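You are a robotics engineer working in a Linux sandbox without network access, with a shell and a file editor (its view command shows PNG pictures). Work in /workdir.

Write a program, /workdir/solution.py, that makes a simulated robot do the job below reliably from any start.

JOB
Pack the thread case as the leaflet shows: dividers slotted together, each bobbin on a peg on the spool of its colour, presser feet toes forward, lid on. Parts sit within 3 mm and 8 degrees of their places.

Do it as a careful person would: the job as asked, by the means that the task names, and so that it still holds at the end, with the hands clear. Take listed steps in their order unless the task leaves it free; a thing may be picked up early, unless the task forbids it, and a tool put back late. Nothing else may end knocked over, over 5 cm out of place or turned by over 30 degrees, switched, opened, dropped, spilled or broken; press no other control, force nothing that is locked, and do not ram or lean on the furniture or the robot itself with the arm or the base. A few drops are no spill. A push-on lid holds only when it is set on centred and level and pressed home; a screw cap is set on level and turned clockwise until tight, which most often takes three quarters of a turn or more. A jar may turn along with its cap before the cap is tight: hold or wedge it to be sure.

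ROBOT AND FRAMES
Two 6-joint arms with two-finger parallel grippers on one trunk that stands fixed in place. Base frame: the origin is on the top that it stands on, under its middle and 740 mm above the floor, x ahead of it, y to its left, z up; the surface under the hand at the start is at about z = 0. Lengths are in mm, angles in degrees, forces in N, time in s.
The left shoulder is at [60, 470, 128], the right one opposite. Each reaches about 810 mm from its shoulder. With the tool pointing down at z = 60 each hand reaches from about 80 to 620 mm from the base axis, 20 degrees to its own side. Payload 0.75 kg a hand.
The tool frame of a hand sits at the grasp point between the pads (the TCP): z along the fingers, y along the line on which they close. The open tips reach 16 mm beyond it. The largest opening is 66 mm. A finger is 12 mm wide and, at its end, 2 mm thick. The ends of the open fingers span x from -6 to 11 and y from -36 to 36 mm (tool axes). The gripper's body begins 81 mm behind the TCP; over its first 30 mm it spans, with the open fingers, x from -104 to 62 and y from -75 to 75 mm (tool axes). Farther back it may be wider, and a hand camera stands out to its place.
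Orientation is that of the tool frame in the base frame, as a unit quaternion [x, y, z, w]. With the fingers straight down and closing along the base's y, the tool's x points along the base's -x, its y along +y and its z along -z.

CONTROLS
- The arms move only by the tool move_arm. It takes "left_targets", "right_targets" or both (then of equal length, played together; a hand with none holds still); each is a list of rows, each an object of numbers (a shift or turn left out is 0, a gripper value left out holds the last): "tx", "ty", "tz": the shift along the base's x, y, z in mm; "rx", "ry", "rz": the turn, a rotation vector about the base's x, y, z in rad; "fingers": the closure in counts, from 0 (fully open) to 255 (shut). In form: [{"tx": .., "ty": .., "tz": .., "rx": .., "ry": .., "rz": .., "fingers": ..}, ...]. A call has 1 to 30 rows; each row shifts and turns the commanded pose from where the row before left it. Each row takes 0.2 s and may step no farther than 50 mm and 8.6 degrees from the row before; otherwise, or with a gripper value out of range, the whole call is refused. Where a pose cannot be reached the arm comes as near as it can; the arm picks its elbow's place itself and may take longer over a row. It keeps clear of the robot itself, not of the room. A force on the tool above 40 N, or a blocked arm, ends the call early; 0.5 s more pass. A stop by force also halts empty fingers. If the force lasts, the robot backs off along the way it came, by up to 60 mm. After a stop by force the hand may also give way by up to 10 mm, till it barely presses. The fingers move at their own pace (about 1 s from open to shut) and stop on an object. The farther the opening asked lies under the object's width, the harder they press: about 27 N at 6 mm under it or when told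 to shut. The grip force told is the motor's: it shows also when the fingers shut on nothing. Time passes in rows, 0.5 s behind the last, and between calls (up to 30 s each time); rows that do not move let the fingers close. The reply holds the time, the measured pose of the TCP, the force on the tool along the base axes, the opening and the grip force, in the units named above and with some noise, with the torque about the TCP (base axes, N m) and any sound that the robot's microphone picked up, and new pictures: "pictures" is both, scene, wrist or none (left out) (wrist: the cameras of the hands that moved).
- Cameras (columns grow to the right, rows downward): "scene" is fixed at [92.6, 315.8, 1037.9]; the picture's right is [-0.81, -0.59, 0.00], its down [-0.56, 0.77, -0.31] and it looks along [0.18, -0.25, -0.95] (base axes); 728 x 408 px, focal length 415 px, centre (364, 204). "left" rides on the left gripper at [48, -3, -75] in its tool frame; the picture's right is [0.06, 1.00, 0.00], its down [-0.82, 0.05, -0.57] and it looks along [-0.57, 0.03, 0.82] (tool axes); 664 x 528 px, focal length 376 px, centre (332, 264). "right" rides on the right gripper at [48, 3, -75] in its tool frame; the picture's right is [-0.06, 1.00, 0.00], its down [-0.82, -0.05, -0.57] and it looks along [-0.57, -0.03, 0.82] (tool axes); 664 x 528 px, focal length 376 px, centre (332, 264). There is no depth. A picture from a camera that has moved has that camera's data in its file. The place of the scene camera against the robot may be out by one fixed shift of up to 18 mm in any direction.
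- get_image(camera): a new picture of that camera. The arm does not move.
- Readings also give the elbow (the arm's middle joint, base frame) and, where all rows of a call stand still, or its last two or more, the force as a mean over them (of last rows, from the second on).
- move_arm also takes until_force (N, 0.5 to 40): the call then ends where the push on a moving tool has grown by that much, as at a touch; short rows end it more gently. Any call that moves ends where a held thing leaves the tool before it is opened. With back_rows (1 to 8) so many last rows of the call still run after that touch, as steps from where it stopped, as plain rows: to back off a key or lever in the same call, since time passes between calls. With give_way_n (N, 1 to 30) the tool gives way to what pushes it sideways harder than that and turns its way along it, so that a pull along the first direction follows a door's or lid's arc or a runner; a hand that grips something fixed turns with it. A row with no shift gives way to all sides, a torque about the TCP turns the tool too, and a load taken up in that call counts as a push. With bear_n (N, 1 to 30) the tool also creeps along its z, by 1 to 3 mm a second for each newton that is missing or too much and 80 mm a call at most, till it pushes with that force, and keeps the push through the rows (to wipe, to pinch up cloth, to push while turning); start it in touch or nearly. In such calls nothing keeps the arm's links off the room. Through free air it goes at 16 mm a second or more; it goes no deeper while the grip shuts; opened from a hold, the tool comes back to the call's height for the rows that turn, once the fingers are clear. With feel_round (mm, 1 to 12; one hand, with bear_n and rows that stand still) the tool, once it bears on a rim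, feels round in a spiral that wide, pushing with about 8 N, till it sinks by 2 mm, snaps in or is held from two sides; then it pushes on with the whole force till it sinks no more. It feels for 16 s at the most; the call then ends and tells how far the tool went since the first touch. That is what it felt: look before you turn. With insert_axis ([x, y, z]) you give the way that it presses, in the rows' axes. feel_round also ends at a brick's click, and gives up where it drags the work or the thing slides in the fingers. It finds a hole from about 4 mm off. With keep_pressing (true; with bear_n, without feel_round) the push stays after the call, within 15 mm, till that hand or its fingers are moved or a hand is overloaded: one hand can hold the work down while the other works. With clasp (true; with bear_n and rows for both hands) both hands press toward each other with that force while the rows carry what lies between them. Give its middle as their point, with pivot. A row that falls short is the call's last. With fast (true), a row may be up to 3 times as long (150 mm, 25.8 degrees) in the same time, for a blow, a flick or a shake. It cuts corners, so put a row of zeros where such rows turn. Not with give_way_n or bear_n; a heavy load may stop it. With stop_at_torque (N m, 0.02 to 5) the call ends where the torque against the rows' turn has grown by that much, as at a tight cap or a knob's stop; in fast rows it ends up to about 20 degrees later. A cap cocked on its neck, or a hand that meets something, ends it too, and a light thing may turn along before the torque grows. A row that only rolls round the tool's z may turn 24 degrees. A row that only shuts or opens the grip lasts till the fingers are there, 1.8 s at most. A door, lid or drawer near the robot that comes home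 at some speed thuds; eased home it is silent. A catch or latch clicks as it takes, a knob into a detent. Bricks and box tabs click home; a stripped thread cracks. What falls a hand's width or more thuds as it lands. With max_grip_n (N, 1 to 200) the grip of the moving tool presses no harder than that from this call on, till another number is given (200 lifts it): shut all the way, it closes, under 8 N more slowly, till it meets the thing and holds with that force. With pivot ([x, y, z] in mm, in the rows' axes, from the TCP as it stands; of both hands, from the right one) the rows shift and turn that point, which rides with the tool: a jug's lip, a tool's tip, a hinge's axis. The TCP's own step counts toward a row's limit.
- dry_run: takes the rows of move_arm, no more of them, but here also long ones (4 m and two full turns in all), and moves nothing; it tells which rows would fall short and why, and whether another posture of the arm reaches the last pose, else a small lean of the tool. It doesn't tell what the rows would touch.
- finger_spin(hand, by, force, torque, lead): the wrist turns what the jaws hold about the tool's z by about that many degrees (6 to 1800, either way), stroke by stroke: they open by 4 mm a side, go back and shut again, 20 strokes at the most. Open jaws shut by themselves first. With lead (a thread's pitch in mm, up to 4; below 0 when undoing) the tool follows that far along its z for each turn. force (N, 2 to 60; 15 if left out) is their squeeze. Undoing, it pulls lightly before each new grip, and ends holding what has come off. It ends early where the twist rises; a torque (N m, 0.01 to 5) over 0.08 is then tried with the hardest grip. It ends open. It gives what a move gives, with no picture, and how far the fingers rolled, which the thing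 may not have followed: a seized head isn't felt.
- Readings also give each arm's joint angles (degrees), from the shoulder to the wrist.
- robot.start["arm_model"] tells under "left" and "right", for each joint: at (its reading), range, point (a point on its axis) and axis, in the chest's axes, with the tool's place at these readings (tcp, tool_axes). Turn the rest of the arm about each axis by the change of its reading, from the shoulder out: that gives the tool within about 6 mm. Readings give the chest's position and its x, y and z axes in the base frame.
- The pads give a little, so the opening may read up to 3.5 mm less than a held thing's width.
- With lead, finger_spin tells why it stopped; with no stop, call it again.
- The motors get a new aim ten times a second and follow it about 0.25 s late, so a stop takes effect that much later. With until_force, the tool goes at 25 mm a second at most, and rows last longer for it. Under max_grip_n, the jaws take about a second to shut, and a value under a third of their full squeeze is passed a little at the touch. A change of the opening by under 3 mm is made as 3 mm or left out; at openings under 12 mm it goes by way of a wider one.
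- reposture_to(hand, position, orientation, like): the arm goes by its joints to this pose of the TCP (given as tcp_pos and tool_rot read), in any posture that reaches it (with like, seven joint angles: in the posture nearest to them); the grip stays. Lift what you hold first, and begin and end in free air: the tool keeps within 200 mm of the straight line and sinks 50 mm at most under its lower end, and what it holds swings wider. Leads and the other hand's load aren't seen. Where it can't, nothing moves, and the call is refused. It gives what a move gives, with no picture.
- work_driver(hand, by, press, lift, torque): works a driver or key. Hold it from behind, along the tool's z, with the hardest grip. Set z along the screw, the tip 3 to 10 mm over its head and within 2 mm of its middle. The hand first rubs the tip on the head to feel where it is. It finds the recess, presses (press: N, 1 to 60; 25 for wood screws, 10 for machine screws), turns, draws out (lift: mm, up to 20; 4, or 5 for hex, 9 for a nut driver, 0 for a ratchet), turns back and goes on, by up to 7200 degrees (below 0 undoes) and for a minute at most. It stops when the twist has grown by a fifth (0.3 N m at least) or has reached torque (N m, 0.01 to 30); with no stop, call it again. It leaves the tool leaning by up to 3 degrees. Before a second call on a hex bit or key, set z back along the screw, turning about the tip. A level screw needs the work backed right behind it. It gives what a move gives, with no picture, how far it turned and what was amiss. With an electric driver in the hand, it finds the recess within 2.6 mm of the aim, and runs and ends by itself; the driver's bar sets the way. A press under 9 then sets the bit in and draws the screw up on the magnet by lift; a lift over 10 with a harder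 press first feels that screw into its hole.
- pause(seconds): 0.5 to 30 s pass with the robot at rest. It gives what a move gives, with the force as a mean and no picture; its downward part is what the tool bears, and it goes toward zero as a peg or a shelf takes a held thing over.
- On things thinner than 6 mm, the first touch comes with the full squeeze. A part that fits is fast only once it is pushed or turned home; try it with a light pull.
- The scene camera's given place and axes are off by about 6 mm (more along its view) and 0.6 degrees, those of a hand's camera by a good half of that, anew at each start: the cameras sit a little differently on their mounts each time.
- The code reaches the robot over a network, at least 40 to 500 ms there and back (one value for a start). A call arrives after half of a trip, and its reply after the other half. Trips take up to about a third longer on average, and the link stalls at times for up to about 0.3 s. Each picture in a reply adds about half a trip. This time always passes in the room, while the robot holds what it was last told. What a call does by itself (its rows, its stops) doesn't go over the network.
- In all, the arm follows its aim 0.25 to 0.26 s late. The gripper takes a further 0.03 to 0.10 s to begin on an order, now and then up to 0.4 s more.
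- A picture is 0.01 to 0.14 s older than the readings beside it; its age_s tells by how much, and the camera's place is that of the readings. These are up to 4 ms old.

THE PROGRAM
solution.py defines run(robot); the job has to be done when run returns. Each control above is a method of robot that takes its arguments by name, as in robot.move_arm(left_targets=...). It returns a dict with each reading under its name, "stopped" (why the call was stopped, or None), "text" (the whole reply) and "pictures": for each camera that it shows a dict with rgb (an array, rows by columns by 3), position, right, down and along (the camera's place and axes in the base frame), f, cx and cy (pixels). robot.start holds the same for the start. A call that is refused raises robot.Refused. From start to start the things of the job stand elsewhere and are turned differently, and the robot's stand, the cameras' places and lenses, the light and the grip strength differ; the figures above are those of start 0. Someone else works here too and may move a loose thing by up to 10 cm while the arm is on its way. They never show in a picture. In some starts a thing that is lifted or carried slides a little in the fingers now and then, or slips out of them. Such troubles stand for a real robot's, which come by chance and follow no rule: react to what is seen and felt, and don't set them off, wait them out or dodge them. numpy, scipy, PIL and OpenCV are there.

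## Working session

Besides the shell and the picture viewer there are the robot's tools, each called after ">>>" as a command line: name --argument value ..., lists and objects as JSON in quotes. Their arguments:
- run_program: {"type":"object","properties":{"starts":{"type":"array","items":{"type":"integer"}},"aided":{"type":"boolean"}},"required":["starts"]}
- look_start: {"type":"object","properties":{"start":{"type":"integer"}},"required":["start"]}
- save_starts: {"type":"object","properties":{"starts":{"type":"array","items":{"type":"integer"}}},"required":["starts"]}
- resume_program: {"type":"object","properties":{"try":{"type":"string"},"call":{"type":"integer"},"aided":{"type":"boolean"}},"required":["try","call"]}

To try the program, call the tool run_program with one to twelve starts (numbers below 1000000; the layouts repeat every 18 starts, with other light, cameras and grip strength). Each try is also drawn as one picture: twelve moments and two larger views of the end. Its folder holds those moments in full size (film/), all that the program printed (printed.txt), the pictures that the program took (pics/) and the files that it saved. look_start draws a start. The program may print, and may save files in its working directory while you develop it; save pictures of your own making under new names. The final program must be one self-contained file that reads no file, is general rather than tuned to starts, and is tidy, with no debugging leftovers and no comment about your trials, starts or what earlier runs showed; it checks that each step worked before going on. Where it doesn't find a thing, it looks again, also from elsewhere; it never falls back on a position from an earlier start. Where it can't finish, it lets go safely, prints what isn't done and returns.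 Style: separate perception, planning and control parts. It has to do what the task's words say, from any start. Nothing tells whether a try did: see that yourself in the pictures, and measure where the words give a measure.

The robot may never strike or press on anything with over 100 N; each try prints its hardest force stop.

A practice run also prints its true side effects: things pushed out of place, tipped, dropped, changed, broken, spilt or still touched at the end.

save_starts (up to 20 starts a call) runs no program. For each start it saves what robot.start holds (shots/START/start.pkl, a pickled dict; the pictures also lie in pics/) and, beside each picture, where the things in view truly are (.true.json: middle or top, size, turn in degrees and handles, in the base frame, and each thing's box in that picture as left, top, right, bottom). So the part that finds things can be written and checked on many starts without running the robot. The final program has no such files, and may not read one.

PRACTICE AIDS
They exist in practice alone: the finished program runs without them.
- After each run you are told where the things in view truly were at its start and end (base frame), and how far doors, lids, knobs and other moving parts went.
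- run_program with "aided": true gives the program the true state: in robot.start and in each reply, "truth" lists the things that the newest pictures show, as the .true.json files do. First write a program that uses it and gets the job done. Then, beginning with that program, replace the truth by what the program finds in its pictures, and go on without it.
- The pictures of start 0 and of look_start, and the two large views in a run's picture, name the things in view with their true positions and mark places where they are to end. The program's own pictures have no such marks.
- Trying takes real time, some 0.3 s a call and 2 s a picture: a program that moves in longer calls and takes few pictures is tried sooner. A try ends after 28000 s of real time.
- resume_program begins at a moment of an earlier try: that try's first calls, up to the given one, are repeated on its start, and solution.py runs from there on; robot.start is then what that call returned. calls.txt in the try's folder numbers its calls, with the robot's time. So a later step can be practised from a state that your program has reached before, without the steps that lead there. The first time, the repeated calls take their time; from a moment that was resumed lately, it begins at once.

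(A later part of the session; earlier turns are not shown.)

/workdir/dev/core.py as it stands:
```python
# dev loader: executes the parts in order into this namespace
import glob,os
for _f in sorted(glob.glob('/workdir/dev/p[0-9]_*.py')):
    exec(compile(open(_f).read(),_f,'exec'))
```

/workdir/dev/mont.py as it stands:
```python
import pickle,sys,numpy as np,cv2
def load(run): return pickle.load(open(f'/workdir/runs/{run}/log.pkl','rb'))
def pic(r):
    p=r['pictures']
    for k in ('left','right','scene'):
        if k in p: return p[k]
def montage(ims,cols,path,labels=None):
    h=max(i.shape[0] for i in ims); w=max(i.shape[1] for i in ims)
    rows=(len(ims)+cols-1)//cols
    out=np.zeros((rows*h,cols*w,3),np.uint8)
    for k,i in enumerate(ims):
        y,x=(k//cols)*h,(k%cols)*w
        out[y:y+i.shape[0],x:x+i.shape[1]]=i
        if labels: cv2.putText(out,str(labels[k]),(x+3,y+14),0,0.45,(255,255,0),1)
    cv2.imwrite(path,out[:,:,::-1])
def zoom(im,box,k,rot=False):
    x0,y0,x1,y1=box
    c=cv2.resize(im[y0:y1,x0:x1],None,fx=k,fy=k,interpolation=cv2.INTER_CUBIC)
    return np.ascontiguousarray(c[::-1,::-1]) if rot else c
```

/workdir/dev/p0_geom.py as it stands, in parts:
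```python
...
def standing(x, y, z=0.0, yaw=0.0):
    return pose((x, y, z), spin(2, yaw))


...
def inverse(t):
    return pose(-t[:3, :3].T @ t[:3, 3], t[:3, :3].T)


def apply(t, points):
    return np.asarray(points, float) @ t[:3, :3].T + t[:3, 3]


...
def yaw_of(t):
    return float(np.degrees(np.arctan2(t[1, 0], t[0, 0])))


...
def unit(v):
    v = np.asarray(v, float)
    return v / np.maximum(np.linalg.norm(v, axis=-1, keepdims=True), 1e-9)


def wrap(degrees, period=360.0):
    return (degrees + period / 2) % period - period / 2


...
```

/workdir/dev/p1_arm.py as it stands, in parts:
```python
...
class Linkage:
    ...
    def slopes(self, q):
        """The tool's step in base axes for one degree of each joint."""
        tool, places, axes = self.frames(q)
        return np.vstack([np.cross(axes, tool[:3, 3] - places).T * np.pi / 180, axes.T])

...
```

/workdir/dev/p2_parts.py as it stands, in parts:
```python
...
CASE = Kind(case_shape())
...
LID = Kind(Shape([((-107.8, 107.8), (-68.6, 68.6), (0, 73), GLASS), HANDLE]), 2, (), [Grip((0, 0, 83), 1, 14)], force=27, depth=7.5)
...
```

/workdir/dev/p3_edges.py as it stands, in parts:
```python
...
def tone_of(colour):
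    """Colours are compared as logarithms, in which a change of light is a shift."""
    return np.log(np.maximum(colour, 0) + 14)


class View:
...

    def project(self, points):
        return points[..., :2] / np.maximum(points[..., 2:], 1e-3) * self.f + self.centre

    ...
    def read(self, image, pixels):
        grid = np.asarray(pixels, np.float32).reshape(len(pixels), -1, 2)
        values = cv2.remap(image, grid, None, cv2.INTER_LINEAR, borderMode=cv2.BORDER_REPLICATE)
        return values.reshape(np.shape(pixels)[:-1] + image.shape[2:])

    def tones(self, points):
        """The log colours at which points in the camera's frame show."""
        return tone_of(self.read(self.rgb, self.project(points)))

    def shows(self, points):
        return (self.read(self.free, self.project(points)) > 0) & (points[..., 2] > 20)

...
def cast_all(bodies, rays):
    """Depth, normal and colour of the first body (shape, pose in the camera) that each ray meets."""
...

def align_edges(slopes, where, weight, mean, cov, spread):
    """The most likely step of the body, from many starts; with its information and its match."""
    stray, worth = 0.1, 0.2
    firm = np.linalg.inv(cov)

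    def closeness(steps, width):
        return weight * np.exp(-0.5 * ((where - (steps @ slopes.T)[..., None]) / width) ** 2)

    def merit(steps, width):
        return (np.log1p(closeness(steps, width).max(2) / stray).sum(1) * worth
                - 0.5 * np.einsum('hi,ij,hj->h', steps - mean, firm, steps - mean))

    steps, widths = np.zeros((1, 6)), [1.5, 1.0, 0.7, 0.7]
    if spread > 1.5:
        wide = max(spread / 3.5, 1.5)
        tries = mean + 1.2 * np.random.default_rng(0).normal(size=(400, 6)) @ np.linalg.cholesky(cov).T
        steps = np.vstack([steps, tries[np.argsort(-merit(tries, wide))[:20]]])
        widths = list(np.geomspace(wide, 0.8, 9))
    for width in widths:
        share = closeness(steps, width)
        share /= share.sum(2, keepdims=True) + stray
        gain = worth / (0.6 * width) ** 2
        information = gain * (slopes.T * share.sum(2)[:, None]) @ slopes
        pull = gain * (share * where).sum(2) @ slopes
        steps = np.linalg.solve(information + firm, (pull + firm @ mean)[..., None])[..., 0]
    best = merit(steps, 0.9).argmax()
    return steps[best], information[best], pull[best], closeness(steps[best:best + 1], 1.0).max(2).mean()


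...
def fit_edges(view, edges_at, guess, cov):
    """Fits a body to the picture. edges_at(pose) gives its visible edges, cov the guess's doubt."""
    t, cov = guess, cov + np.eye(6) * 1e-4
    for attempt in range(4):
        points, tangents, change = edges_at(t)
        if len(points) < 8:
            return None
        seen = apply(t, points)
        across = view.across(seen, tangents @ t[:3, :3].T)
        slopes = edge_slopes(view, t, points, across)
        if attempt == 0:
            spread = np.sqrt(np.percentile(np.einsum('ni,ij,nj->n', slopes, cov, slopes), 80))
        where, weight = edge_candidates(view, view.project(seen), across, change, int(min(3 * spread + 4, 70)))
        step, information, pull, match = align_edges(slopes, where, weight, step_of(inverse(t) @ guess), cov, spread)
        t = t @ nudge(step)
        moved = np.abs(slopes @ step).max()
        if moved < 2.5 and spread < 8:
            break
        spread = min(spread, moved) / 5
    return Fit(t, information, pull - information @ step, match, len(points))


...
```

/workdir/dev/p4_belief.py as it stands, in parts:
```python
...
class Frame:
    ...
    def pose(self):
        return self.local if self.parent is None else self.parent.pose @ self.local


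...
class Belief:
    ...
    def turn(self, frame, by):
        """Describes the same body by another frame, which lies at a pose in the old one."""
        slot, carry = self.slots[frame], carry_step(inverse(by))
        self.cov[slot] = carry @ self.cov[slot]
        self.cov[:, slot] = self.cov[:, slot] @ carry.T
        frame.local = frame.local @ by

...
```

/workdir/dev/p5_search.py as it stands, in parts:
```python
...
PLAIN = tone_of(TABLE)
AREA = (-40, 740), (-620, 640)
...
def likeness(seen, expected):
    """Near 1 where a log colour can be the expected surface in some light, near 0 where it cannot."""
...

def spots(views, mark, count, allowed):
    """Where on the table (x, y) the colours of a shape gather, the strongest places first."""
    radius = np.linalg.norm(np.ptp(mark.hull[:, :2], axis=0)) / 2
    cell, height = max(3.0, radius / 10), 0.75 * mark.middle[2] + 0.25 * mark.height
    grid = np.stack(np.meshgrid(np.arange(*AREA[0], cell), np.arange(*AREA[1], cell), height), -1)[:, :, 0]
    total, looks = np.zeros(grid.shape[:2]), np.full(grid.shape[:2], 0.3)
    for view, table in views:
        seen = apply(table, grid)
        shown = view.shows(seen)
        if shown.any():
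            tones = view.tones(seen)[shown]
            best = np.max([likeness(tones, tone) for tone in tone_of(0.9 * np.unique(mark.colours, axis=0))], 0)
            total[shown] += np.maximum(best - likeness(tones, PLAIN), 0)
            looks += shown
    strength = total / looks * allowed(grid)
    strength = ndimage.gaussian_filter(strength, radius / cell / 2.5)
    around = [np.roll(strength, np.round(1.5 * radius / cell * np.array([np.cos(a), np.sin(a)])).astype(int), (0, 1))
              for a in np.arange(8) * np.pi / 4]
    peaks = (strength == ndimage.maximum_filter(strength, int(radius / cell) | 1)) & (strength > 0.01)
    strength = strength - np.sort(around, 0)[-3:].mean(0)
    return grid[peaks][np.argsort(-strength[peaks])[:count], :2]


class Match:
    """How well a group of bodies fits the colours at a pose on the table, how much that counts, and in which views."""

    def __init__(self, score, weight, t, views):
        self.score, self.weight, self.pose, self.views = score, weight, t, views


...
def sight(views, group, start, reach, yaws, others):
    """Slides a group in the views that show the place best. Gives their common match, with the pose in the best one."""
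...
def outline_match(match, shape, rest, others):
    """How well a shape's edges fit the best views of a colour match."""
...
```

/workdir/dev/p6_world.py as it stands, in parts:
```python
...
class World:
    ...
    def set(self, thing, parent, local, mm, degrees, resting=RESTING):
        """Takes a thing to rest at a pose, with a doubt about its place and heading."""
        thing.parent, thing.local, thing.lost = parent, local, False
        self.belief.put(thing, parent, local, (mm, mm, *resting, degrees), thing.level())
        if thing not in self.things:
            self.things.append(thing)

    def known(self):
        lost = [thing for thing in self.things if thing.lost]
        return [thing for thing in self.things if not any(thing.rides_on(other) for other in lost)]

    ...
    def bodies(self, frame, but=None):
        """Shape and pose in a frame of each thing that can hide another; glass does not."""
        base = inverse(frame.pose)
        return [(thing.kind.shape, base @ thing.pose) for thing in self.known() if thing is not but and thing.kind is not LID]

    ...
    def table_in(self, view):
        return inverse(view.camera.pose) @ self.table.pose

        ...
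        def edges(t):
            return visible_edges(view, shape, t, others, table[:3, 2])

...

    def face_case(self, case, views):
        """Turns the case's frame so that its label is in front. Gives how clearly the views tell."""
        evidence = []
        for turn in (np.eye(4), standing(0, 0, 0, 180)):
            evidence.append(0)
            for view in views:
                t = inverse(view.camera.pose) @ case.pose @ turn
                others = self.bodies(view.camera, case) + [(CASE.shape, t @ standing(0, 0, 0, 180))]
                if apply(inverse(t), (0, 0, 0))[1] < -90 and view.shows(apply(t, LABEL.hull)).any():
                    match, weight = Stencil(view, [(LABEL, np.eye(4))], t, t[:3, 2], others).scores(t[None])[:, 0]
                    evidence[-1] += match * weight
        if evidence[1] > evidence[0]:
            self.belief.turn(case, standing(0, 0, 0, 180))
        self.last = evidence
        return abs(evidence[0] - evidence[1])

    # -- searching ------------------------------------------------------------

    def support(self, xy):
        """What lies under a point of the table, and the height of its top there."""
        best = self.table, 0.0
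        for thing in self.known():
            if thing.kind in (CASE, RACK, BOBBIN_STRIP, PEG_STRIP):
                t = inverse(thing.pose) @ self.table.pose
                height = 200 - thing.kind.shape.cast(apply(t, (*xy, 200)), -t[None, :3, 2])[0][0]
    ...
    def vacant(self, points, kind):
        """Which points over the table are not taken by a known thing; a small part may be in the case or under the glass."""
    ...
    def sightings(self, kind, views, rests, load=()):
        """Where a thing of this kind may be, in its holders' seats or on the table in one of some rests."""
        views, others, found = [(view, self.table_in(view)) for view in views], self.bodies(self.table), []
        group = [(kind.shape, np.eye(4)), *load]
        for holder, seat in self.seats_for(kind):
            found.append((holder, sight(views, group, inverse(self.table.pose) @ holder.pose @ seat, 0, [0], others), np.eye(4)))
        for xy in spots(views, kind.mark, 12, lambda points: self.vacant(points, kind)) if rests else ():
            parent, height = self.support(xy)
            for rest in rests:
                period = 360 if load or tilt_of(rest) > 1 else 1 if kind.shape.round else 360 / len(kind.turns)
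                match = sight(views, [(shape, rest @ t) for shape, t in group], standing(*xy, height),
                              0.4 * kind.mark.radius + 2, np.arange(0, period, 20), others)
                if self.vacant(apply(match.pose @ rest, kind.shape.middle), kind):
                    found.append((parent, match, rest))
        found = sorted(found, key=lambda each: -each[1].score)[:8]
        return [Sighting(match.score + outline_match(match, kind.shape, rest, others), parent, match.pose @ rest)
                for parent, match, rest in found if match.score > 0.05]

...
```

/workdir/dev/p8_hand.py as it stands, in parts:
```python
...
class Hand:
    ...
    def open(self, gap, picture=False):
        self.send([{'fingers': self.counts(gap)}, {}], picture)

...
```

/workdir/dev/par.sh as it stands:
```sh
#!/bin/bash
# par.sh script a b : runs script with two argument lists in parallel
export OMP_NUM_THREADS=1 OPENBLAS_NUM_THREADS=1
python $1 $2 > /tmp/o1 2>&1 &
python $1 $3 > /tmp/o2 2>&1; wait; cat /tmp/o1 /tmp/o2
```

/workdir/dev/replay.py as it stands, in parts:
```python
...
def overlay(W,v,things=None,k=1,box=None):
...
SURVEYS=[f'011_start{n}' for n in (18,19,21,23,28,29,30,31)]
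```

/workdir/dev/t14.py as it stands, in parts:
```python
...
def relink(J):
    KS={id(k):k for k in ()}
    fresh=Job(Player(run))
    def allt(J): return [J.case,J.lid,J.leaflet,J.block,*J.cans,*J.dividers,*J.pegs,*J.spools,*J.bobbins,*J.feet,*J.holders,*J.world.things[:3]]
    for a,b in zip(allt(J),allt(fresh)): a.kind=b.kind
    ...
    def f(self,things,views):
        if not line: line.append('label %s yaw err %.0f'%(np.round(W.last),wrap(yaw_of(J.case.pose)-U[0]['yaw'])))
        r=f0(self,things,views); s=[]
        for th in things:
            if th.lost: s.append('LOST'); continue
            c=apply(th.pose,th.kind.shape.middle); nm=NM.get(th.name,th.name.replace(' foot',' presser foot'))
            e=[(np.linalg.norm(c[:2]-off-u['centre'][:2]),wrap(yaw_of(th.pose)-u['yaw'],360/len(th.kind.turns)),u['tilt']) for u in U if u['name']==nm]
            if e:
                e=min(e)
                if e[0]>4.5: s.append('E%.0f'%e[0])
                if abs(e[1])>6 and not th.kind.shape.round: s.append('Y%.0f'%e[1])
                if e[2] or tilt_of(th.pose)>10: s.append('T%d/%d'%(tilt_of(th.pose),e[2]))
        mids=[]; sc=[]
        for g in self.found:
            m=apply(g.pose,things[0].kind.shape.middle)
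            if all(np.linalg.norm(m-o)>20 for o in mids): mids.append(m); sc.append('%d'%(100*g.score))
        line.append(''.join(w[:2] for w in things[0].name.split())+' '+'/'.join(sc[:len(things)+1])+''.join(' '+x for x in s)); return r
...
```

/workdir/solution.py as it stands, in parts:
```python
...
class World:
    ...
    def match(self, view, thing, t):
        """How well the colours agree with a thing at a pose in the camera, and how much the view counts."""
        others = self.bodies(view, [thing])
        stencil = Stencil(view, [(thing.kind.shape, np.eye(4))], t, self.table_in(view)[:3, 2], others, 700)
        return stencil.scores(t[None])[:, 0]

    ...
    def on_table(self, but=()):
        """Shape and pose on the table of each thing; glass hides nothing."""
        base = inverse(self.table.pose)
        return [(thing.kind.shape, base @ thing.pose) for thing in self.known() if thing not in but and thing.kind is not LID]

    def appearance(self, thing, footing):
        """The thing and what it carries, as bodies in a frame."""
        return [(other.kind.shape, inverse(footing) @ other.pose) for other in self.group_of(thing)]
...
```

View /workdir/v/a.png

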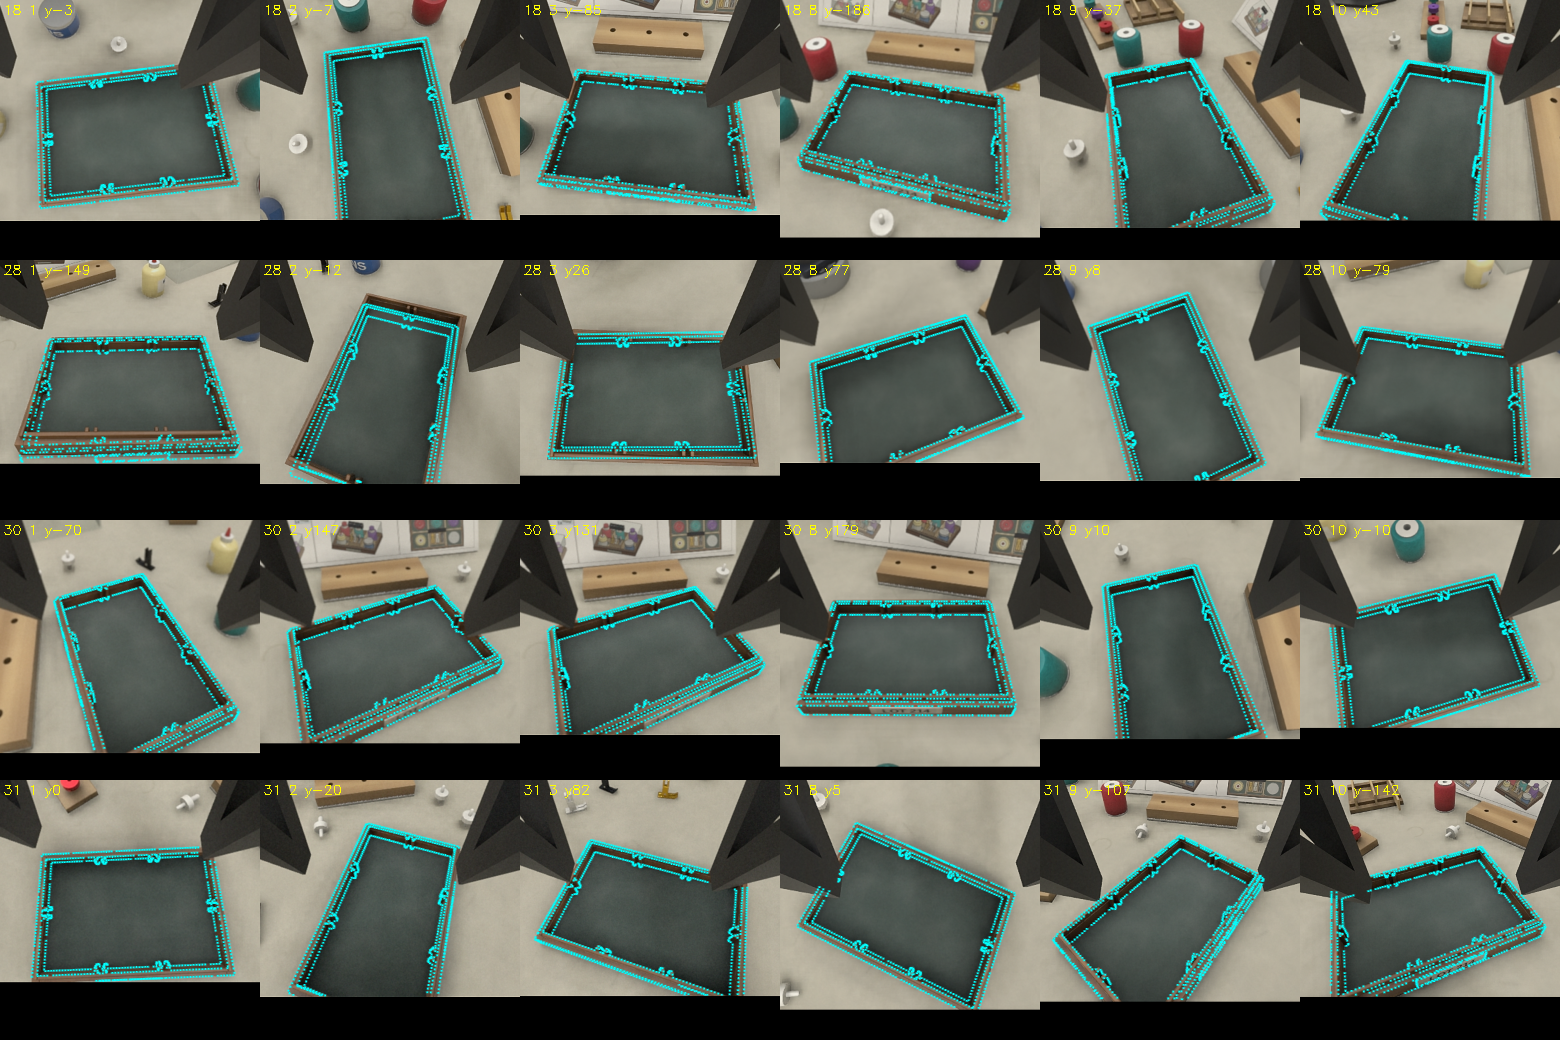

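```bash
cd /workdir/dev; python - <<'E'
s=open('p3_edges.py').read()
s=s.replace('''def align_edges(slopes, where, weight, mean, cov, spread):
    """The most likely step of the body, from many starts; with its information and its match."""
    stray, worth = 0.1, 0.2
    firm = np.linalg.inv(cov)
''','''def align_edges(slopes, where, weight, mean, cov, spread):
    """The most likely step of the body, from many starts within a spread (pixels); with its information and match."""
    stray, worth = 0.1, 0.2
    firm = np.linalg.inv(cov)
''')
s=s.replace('''        tries = mean + 1.2 * np.random.default_rng(0).normal(size=(400, 6)) @ np.linalg.cholesky(cov).T
''','''        scatter = np.linalg.inv(firm + slopes.T @ slopes / len(slopes) / spread ** 2)
        tries = 1.3 * np.random.default_rng(0).normal(size=(400, 6)) @ np.linalg.cholesky(scatter).T
''')
s=s.replace('''    for attempt in range(4):
        points, tangents, change = edges_at(t)''','''    for attempt in range(5):
        points, tangents, change = edges_at(t)''')
s=s.replace('''        if moved < 2.5 and spread < 8:
            break
        spread = min(spread, moved) / 5
''','''        if moved < 2.5 and spread < 5:
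            break
        spread = spread / 2.5 if spread > 5 else min(spread, moved) / 3
''')
open('p3_edges.py','w').write(s)
s=open('p6_world.py').read()
a=s.index('    def face_case'); b=s.index('    # -- searching')
s=s[:a]+'''    def face_case(self, case, views):
        """Turns the case's frame so that its label is in front. Gives how clearly the views tell."""
        along = np.r_[np.linspace(-30, 30, 20), np.linspace(-90, -45, 10), np.linspace(45, 90, 10)]
        strip, evidence = np.c_[along, np.full(40, -69), np.full(40, 12)], 0
        for view, side in itertools.product(views, (1, -1)):
            t = inverse(view.camera.pose) @ case.pose @ standing(0, 0, 0, 90 - 90 * side)
            seen = apply(t, strip)
            shown = view.shows(seen) & (cast_all(self.bodies(view.camera, case), seen / seen[:, 2:])[0] > seen[:, 2])
            height = 16 * view.f / seen[10, 2] * (t[:3, 1] @ unit(seen[10]))
            if shown[:20].sum() > 8 and shown[20:].sum() > 4 and height > 3:
                light = view.tones(seen)[:, 2]
                contrast = np.median(light[:20][shown[:20]]) - np.median(light[20:][shown[20:]])
                evidence += side * np.clip(contrast / 0.3 - 1, -1, 1) * (height - 3)
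                self.dbg.append('%d:%.2f/%.0f' % (side, contrast, height))
        if evidence < 0:
            self.belief.turn(case, standing(0, 0, 0, 180))
        return abs(evidence)

'''+s[b:]
open('p6_world.py','w').write(s)
E
timeout 400 ./par.sh t13.py "0 1 2 3" "4 5 6 7"
cat > t15.py <<'E'
from replay import *
exec(open('t14.py').read().split('NM=')[0].split('\n',1)[1])
ims=[];lab=[]
for run in [SURVEYS[int(a)] for a in sys.argv[1:]]:
    J,views,U=pickle.load(open(f'/tmp/s_{run}.pkl','rb')); relink(J); W=J.world; W.dbg=[]
    e=W.face_case(J.case,views); print(run,round(e),*W.dbg,round(wrap(yaw_of(J.case.pose)-U[0]['yaw'])))
    off=J.case.pose[:2,3]-U[0]['centre'][:2]
    u=[u for u in U if u['name']=='white presser foot']
    if not u: continue
    u=u[0]; th=J.feet[1]; W.set(th,W.table,standing(*(off+u['centre'][:2]),0,u['yaw']),3,3)
    vs=sorted([v for v in views if v.shows(apply(inverse(v.camera.pose)@th.pose,th.kind.shape.hull)).all()],key=lambda v:np.linalg.norm(v.camera.pose[:3,3]-th.pose[:3,3]))[:3]
    for v in vs:
        m=apply(inverse(v.camera.pose)@th.pose,th.kind.shape.middle); c=v.project(m); h=50/m[2]*v.f
        ims.append(overlay(W,v,[J.world.things[1]],180/(2*h),(c[0]-h,c[1]-h,c[0]+h,c[1]+h))); lab.append('%s %d'%(run[-2:],m[2]))
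montage(ims,8,'/workdir/v/a.png',lab)
E
python t15.py 0 1 2 3 4 5 6 7
```

```text
011_start18 125/23/20 t=2 0.51/0.84 0.48/0.82 0.41/0.78 0.44/0.79 0.43/0.82 0.44/0.82 t=4
011_start19 116/52/39 t=2 0.43/0.80 0.51/0.82 0.49/0.83 0.53/0.80 0.53/0.80 0.50/0.84 t=4
011_start21 116/36/29 t=2 0.50/0.83 0.51/0.80 0.42/0.73 0.44/0.71 0.47/0.76 0.40/0.82 t=4
011_start23 134/42/37 t=2 0.51/0.84 0.49/0.84 0.44/0.79 0.41/0.81 0.44/0.84 0.41/0.81 t=4
011_start28 111/26 t=2 0.42/0.78 0.49/0.79 0.46/0.83 0.59/0.83 0.50/0.85 0.44/0.81 t=3
011_start29 121/46/35 t=2 0.41/0.81 0.38/0.79 0.44/0.79 0.44/0.82 0.44/0.79 0.49/0.78 t=4
011_start30 117/50/46 t=3 0.47/0.84 0.38/0.73 0.40/0.72 0.44/0.73 0.52/0.78 0.54/0.81 t=4
011_start31 121/38/21 t=3 0.47/0.80 0.49/0.73 0.47/0.74 0.50/0.80 0.41/0.80 0.44/0.75 t=4
011_start18 7 -1:0.88/4 -1:0.68/9 -1:0.51/4 0
011_start19 16 1:0.00/8 1:-0.01/8 1:0.03/6 -1:0.61/6 0
011_start21 14 -1:0.00/9 -1:-0.01/5 -1:-0.02/8 -1:0.05/4 0
011_start23 5 -1:-0.00/4 -1:-0.02/7 -1:0.06/3 -1
011_start28 11 1:-0.01/9 1:0.02/8 0
011_start29 14 -1:-0.04/4 -1:-0.13/10 -1:-0.01/10 0
011_start30 18 -1:0.52/8 -1:0.46/7 -1:0.59/8 -1:0.74/5 -1:0.72/8 -1
011_start31 10 1:0.48/3 1:0.50/9 1:0.65/9 1
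```

View /workdir/v/a.png

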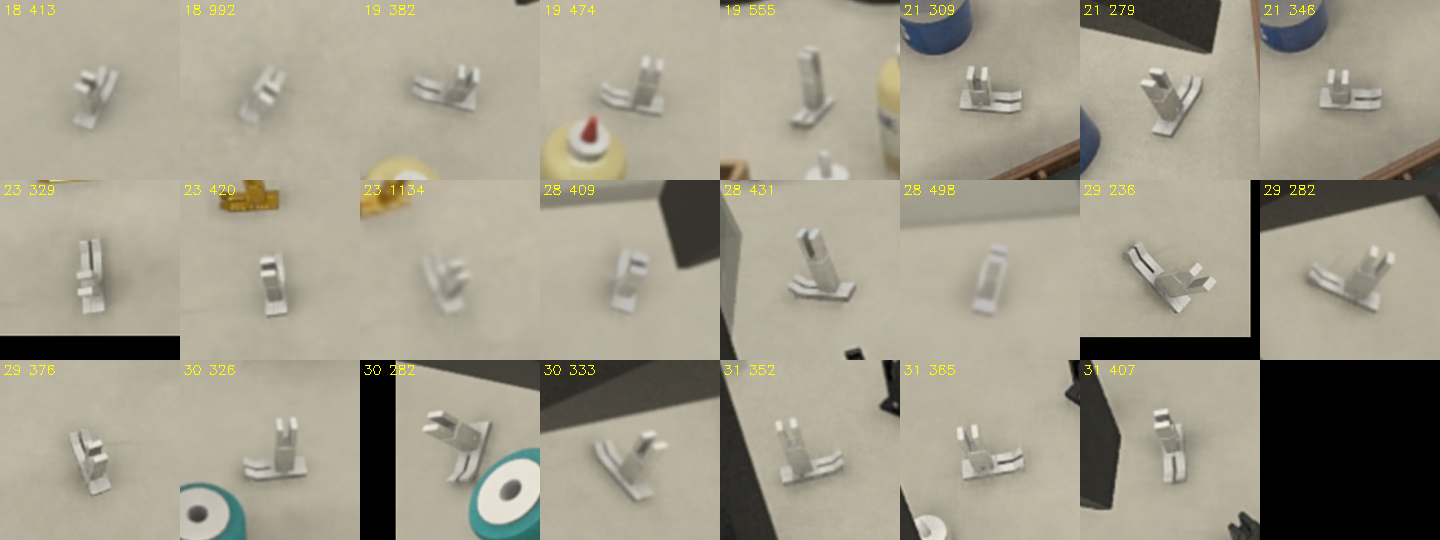

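```bash
cd /workdir/dev; sed -i "/self.dbg.append/d" p6_world.py; cat > t16.py <<'E'
from replay import *
exec(open('t14.py').read().split('NM=')[0].split('\n',1)[1])
for run in [SURVEYS[int(a)] for a in sys.argv[1:]]:
    J,views,U=pickle.load(open(f'/tmp/d_{run}.pkl','rb')); relink(J); W=J.world
    off=J.case.pose[:2,3]-U[0]['centre'][:2]
    u=[u for u in U if u['name']=='white presser foot'][0]; th=J.feet[1]; th.lost=True; kind=th.kind
    vt=[(v,W.table_in(v)) for v in views]; others=W.bodies(W.table); xy=off+u['centre'][:2]
    S=spots(vt,kind.mark,12,lambda p:W.vacant(p,kind)); d=np.linalg.norm(S-xy,axis=1)
    out=[]
    for yaws in ([u['yaw']],[u['yaw']+180],np.arange(0,360,20)):
        m=sight(vt,[(kind.shape,np.eye(4))],standing(*xy),8,yaws,others)
        out.append('%.2f+%.2f(y%.0f)'%(m.score,outline_match(m,kind.shape,np.eye(4),others),wrap(yaw_of(m.pose)-u['yaw'])))
    print(run,'spot rank',d.argmin(),'d %.0f'%d.min(),*out)
E
./par.sh t16.py "0 1 2 3" "5 6 7"
```

```text
011_start18 spot rank 7 d 4 0.21+0.41(y1) -0.01+0.26(y-178) 0.22+0.41(y3)
011_start19 spot rank 10 d 11 0.23+0.50(y2) -0.06+0.28(y-180) 0.24+0.49(y1)
011_start21 spot rank 10 d 70 0.38+0.53(y0) 0.02+0.28(y-178) 0.38+0.54(y2)
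011_start23 spot rank 9 d 2 0.26+0.49(y0) -0.02+0.33(y-176) 0.27+0.49(y-1)
011_start29 spot rank 3 d 327 0.31+0.54(y-2) 0.00+0.37(y-178) 0.31+0.54(y-2)
011_start30 spot rank 11 d 161 0.31+0.61(y-1) -0.03+0.47(y-178) 0.31+0.61(y-2)
011_start31 spot rank 9 d 195 0.29+0.57(y2) 0.06+0.41(y180) 0.29+0.58(y2)
```

```bash
cd /workdir/dev; python - <<'E'
s=open('p5_search.py').read()
a=s.index('def spots('); b=s.index('class Match')
s=s[:a]+'''def uncovered(view, bodies):
    """The free part of a view in which none of the bodies (shape, pose in the camera) shows."""
    covered = np.zeros_like(view.free)
    for shape, t in bodies:
        for solid in shape.solids:
            seen = apply(t, solid)
            if (seen[:, 2] > 20).sum() > 2:
                cv2.fillConvexPoly(covered, cv2.convexHull(view.project(seen[seen[:, 2] > 20]).astype(np.int32)), 1)
    return view.free * (1 - cv2.dilate(covered, np.ones((9, 9), np.uint8)))


def spots(views, mark, count, allowed, solid, clear):
    """Where on the table (x, y) the colours of a shape gather or something breaks the plain, the strongest places first.

    Solid bodies hide what is behind them; clear ones only add their edges.
    """
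    radius = np.linalg.norm(np.ptp(mark.hull[:, :2], axis=0)) / 2
    cell, height = max(3.0, radius / 10), 0.75 * mark.middle[2] + 0.25 * mark.height
    grid = np.stack(np.meshgrid(np.arange(*AREA[0], cell), np.arange(*AREA[1], cell), height), -1)[:, :, 0]
    colours = tone_of(0.9 * np.unique(mark.colours, axis=0))
    total, looks = np.zeros(grid.shape[:2]), np.full(grid.shape[:2], 0.3)
    for view, table in views:
        seen = apply(table, grid)
        pixels = view.project(seen)
        open_, bare = (view.read(uncovered(view, [(shape, table @ t) for shape, t in bodies]), pixels) for bodies in (solid, clear))
        shown = (open_ > 0) & (seen[..., 2] > 20)
        tones, busy = view.tones(seen)[shown], (bare * view.read(view.busy, pixels))[shown]
        best = np.max([likeness(tones, tone) for tone in colours], 0)
        total[shown] += np.maximum(best - likeness(tones, PLAIN), 0) + best * busy
        looks += shown
    strength = total / looks * allowed(grid)
    strength = ndimage.gaussian_filter(strength, radius / cell / 2.5)
    around = [np.roll(strength, np.round(1.5 * radius / cell * np.array([np.cos(a), np.sin(a)])).astype(int), (0, 1))
              for a in np.arange(8) * np.pi / 4]
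    peaks = (strength == ndimage.maximum_filter(strength, int(radius / cell) | 1)) & (strength > 0.01)
    strength = strength - np.sort(around, 0)[-3:].mean(0)
    return grid[peaks][np.argsort(-strength[peaks])[:count], :2]


'''+s[b:]
open('p5_search.py','w').write(s)
s=open('p3_edges.py').read()
s=s.replace('''    def project(self, points):''','''    @functools.cached_property
    def busy(self):
        """From 0 where the picture is plain to 1 where it is full of edges."""
        light = cv2.GaussianBlur(tone_of(self.rgb.mean(2)), (0, 0), 0.7)
        slope = np.minimum(np.hypot(*np.gradient(light)), 0.05)
        return np.clip((cv2.GaussianBlur(slope, (0, 0), 2) - 0.008) / 0.02, 0, 1)

    def project(self, points):''')
open('p3_edges.py','w').write(s)
s=open('p6_world.py').read()
s=s.replace('''        for xy in spots(views, kind.mark, 12, lambda points: self.vacant(points, kind)) if rests else ():
''','''        base = inverse(self.table.pose)
        solid, clear = ([(thing.kind.shape, base @ thing.pose) for thing in self.known() if (thing.kind in (CASE, LID)) == glassy]
                        for glassy in (False, True))
        for xy in spots(views, kind.mark, 12, lambda points: self.vacant(points, kind), solid, clear) if rests else ():
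''')
open('p6_world.py','w').write(s)
s=open('t14.py').read()
s=s.replace("'label %s yaw err %.0f'%(np.round(W.last),wrap","'yaw err %.0f'%(wrap")
open('t14.py','w').write(s)
E
timeout 570 ./par.sh t14.py "0 1 2 3" "4 5 6 7"
```

```text
start18 yaw err 0, resp 104/30, tesp 85/27, pusp 106, fobl 143/52, oibo 111, piti 66, ra 120/31, pest 123/93, bost 108, li 92/29, lodi 107/38, rebo 98, tebo 74, pubo 78, shdi 117/113, pe 95/88/88/33, gofo 98/28, whfo 64/33, blfo 92/43 [ 15. -62.] t=41
start19 yaw err 0, resp 103, tesp 98, pusp 109, fobl 114/58, oibo 103, piti 80, ra 117/46, pest 122/85, bost 121/28, li 88/21, lodi 101/25, rebo 102, tebo 73, pubo 81, shdi 124/122/22, pe 103/102/100 E5, gofo 69/29, whfo 72/40 E6, blfo 78/33 [  4. -55.] t=43
start21 yaw err 0, resp 99, tesp 103, pusp 104, fobl 114/60, oibo 107, piti 72, ra 108/31, pest 96/84, bost 120/40, li 101/34, lodi 93/52, rebo 87, tebo 71, pubo 65, shdi 111/97/56, pe 98/81/76/42, gofo 85/27, whfo 94/31, blfo 85/50 [ -9. -66.] t=33
start23 yaw err -1, resp 94, tesp 89, pusp 115, fobl 123/51, oibo 102, piti 74, ra 107/25, pest 118/89, bost 124/33, li 93/41, lodi 100/67, rebo 96, tebo 79, pubo 82, shdi 113/101/65, pe 109/94/64/48 T66/66, gofo 81/34, whfo 76/19, blfo 79/53 [ 16. -66.] t=37
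start28 yaw err -0, resp 108/18, tesp 97, pusp 99, fobl 122/51, oibo 88, piti 83, ra 115/41, pest 133/97, bost 116/32, li 71/32, lodi 88/20, rebo 95, tebo 71, pubo 82, shdi 115/102/27, pe 90/89/53/48 E717 T120/0, gofo 41/19 LOST, whfo 66/53, blfo 73/34 [ -5. -56.] t=55
start29 yaw err -0, resp 102 E6, tesp 91, pusp 105/10, fobl 120/53, oibo 111, piti 77, ra 119/52, pest 120/104, bost 124/31, li 67, lodi 109/70, rebo 99, tebo 83, pubo 81, shdi 124/121/24, pe 92/89/89, gofo 94, whfo 86/36, blfo 66/63 [-18. -41.] t=36
start30 yaw err -1, resp 91, tesp 91/23, pusp 103, fobl 124/55 E5, oibo 102, piti 84, ra 119/50, pest 126/98, bost 112/40, li 92, lodi 111/42, rebo 87, tebo 64, pubo 65, shdi 125/118/34, pe 93/84/80, gofo 86 E5, whfo 88, blfo 90/41 [ -8. -60.] t=30
start31 yaw err 1, resp 112, tesp 107 E5, pusp 93 E7, fobl 124/56, oibo 85, piti 69/18, ra 119/30, pest 129/99, bost 117/62, li 100/38, lodi 114/67, rebo 95, tebo 63 E5, pubo 70, shdi 125/125/61 E5 E5, pe 93/89/82/32 T90/90, gofo 93/23, whfo 80/18, blfo 94/38 [ 20. -57.] t=39
```

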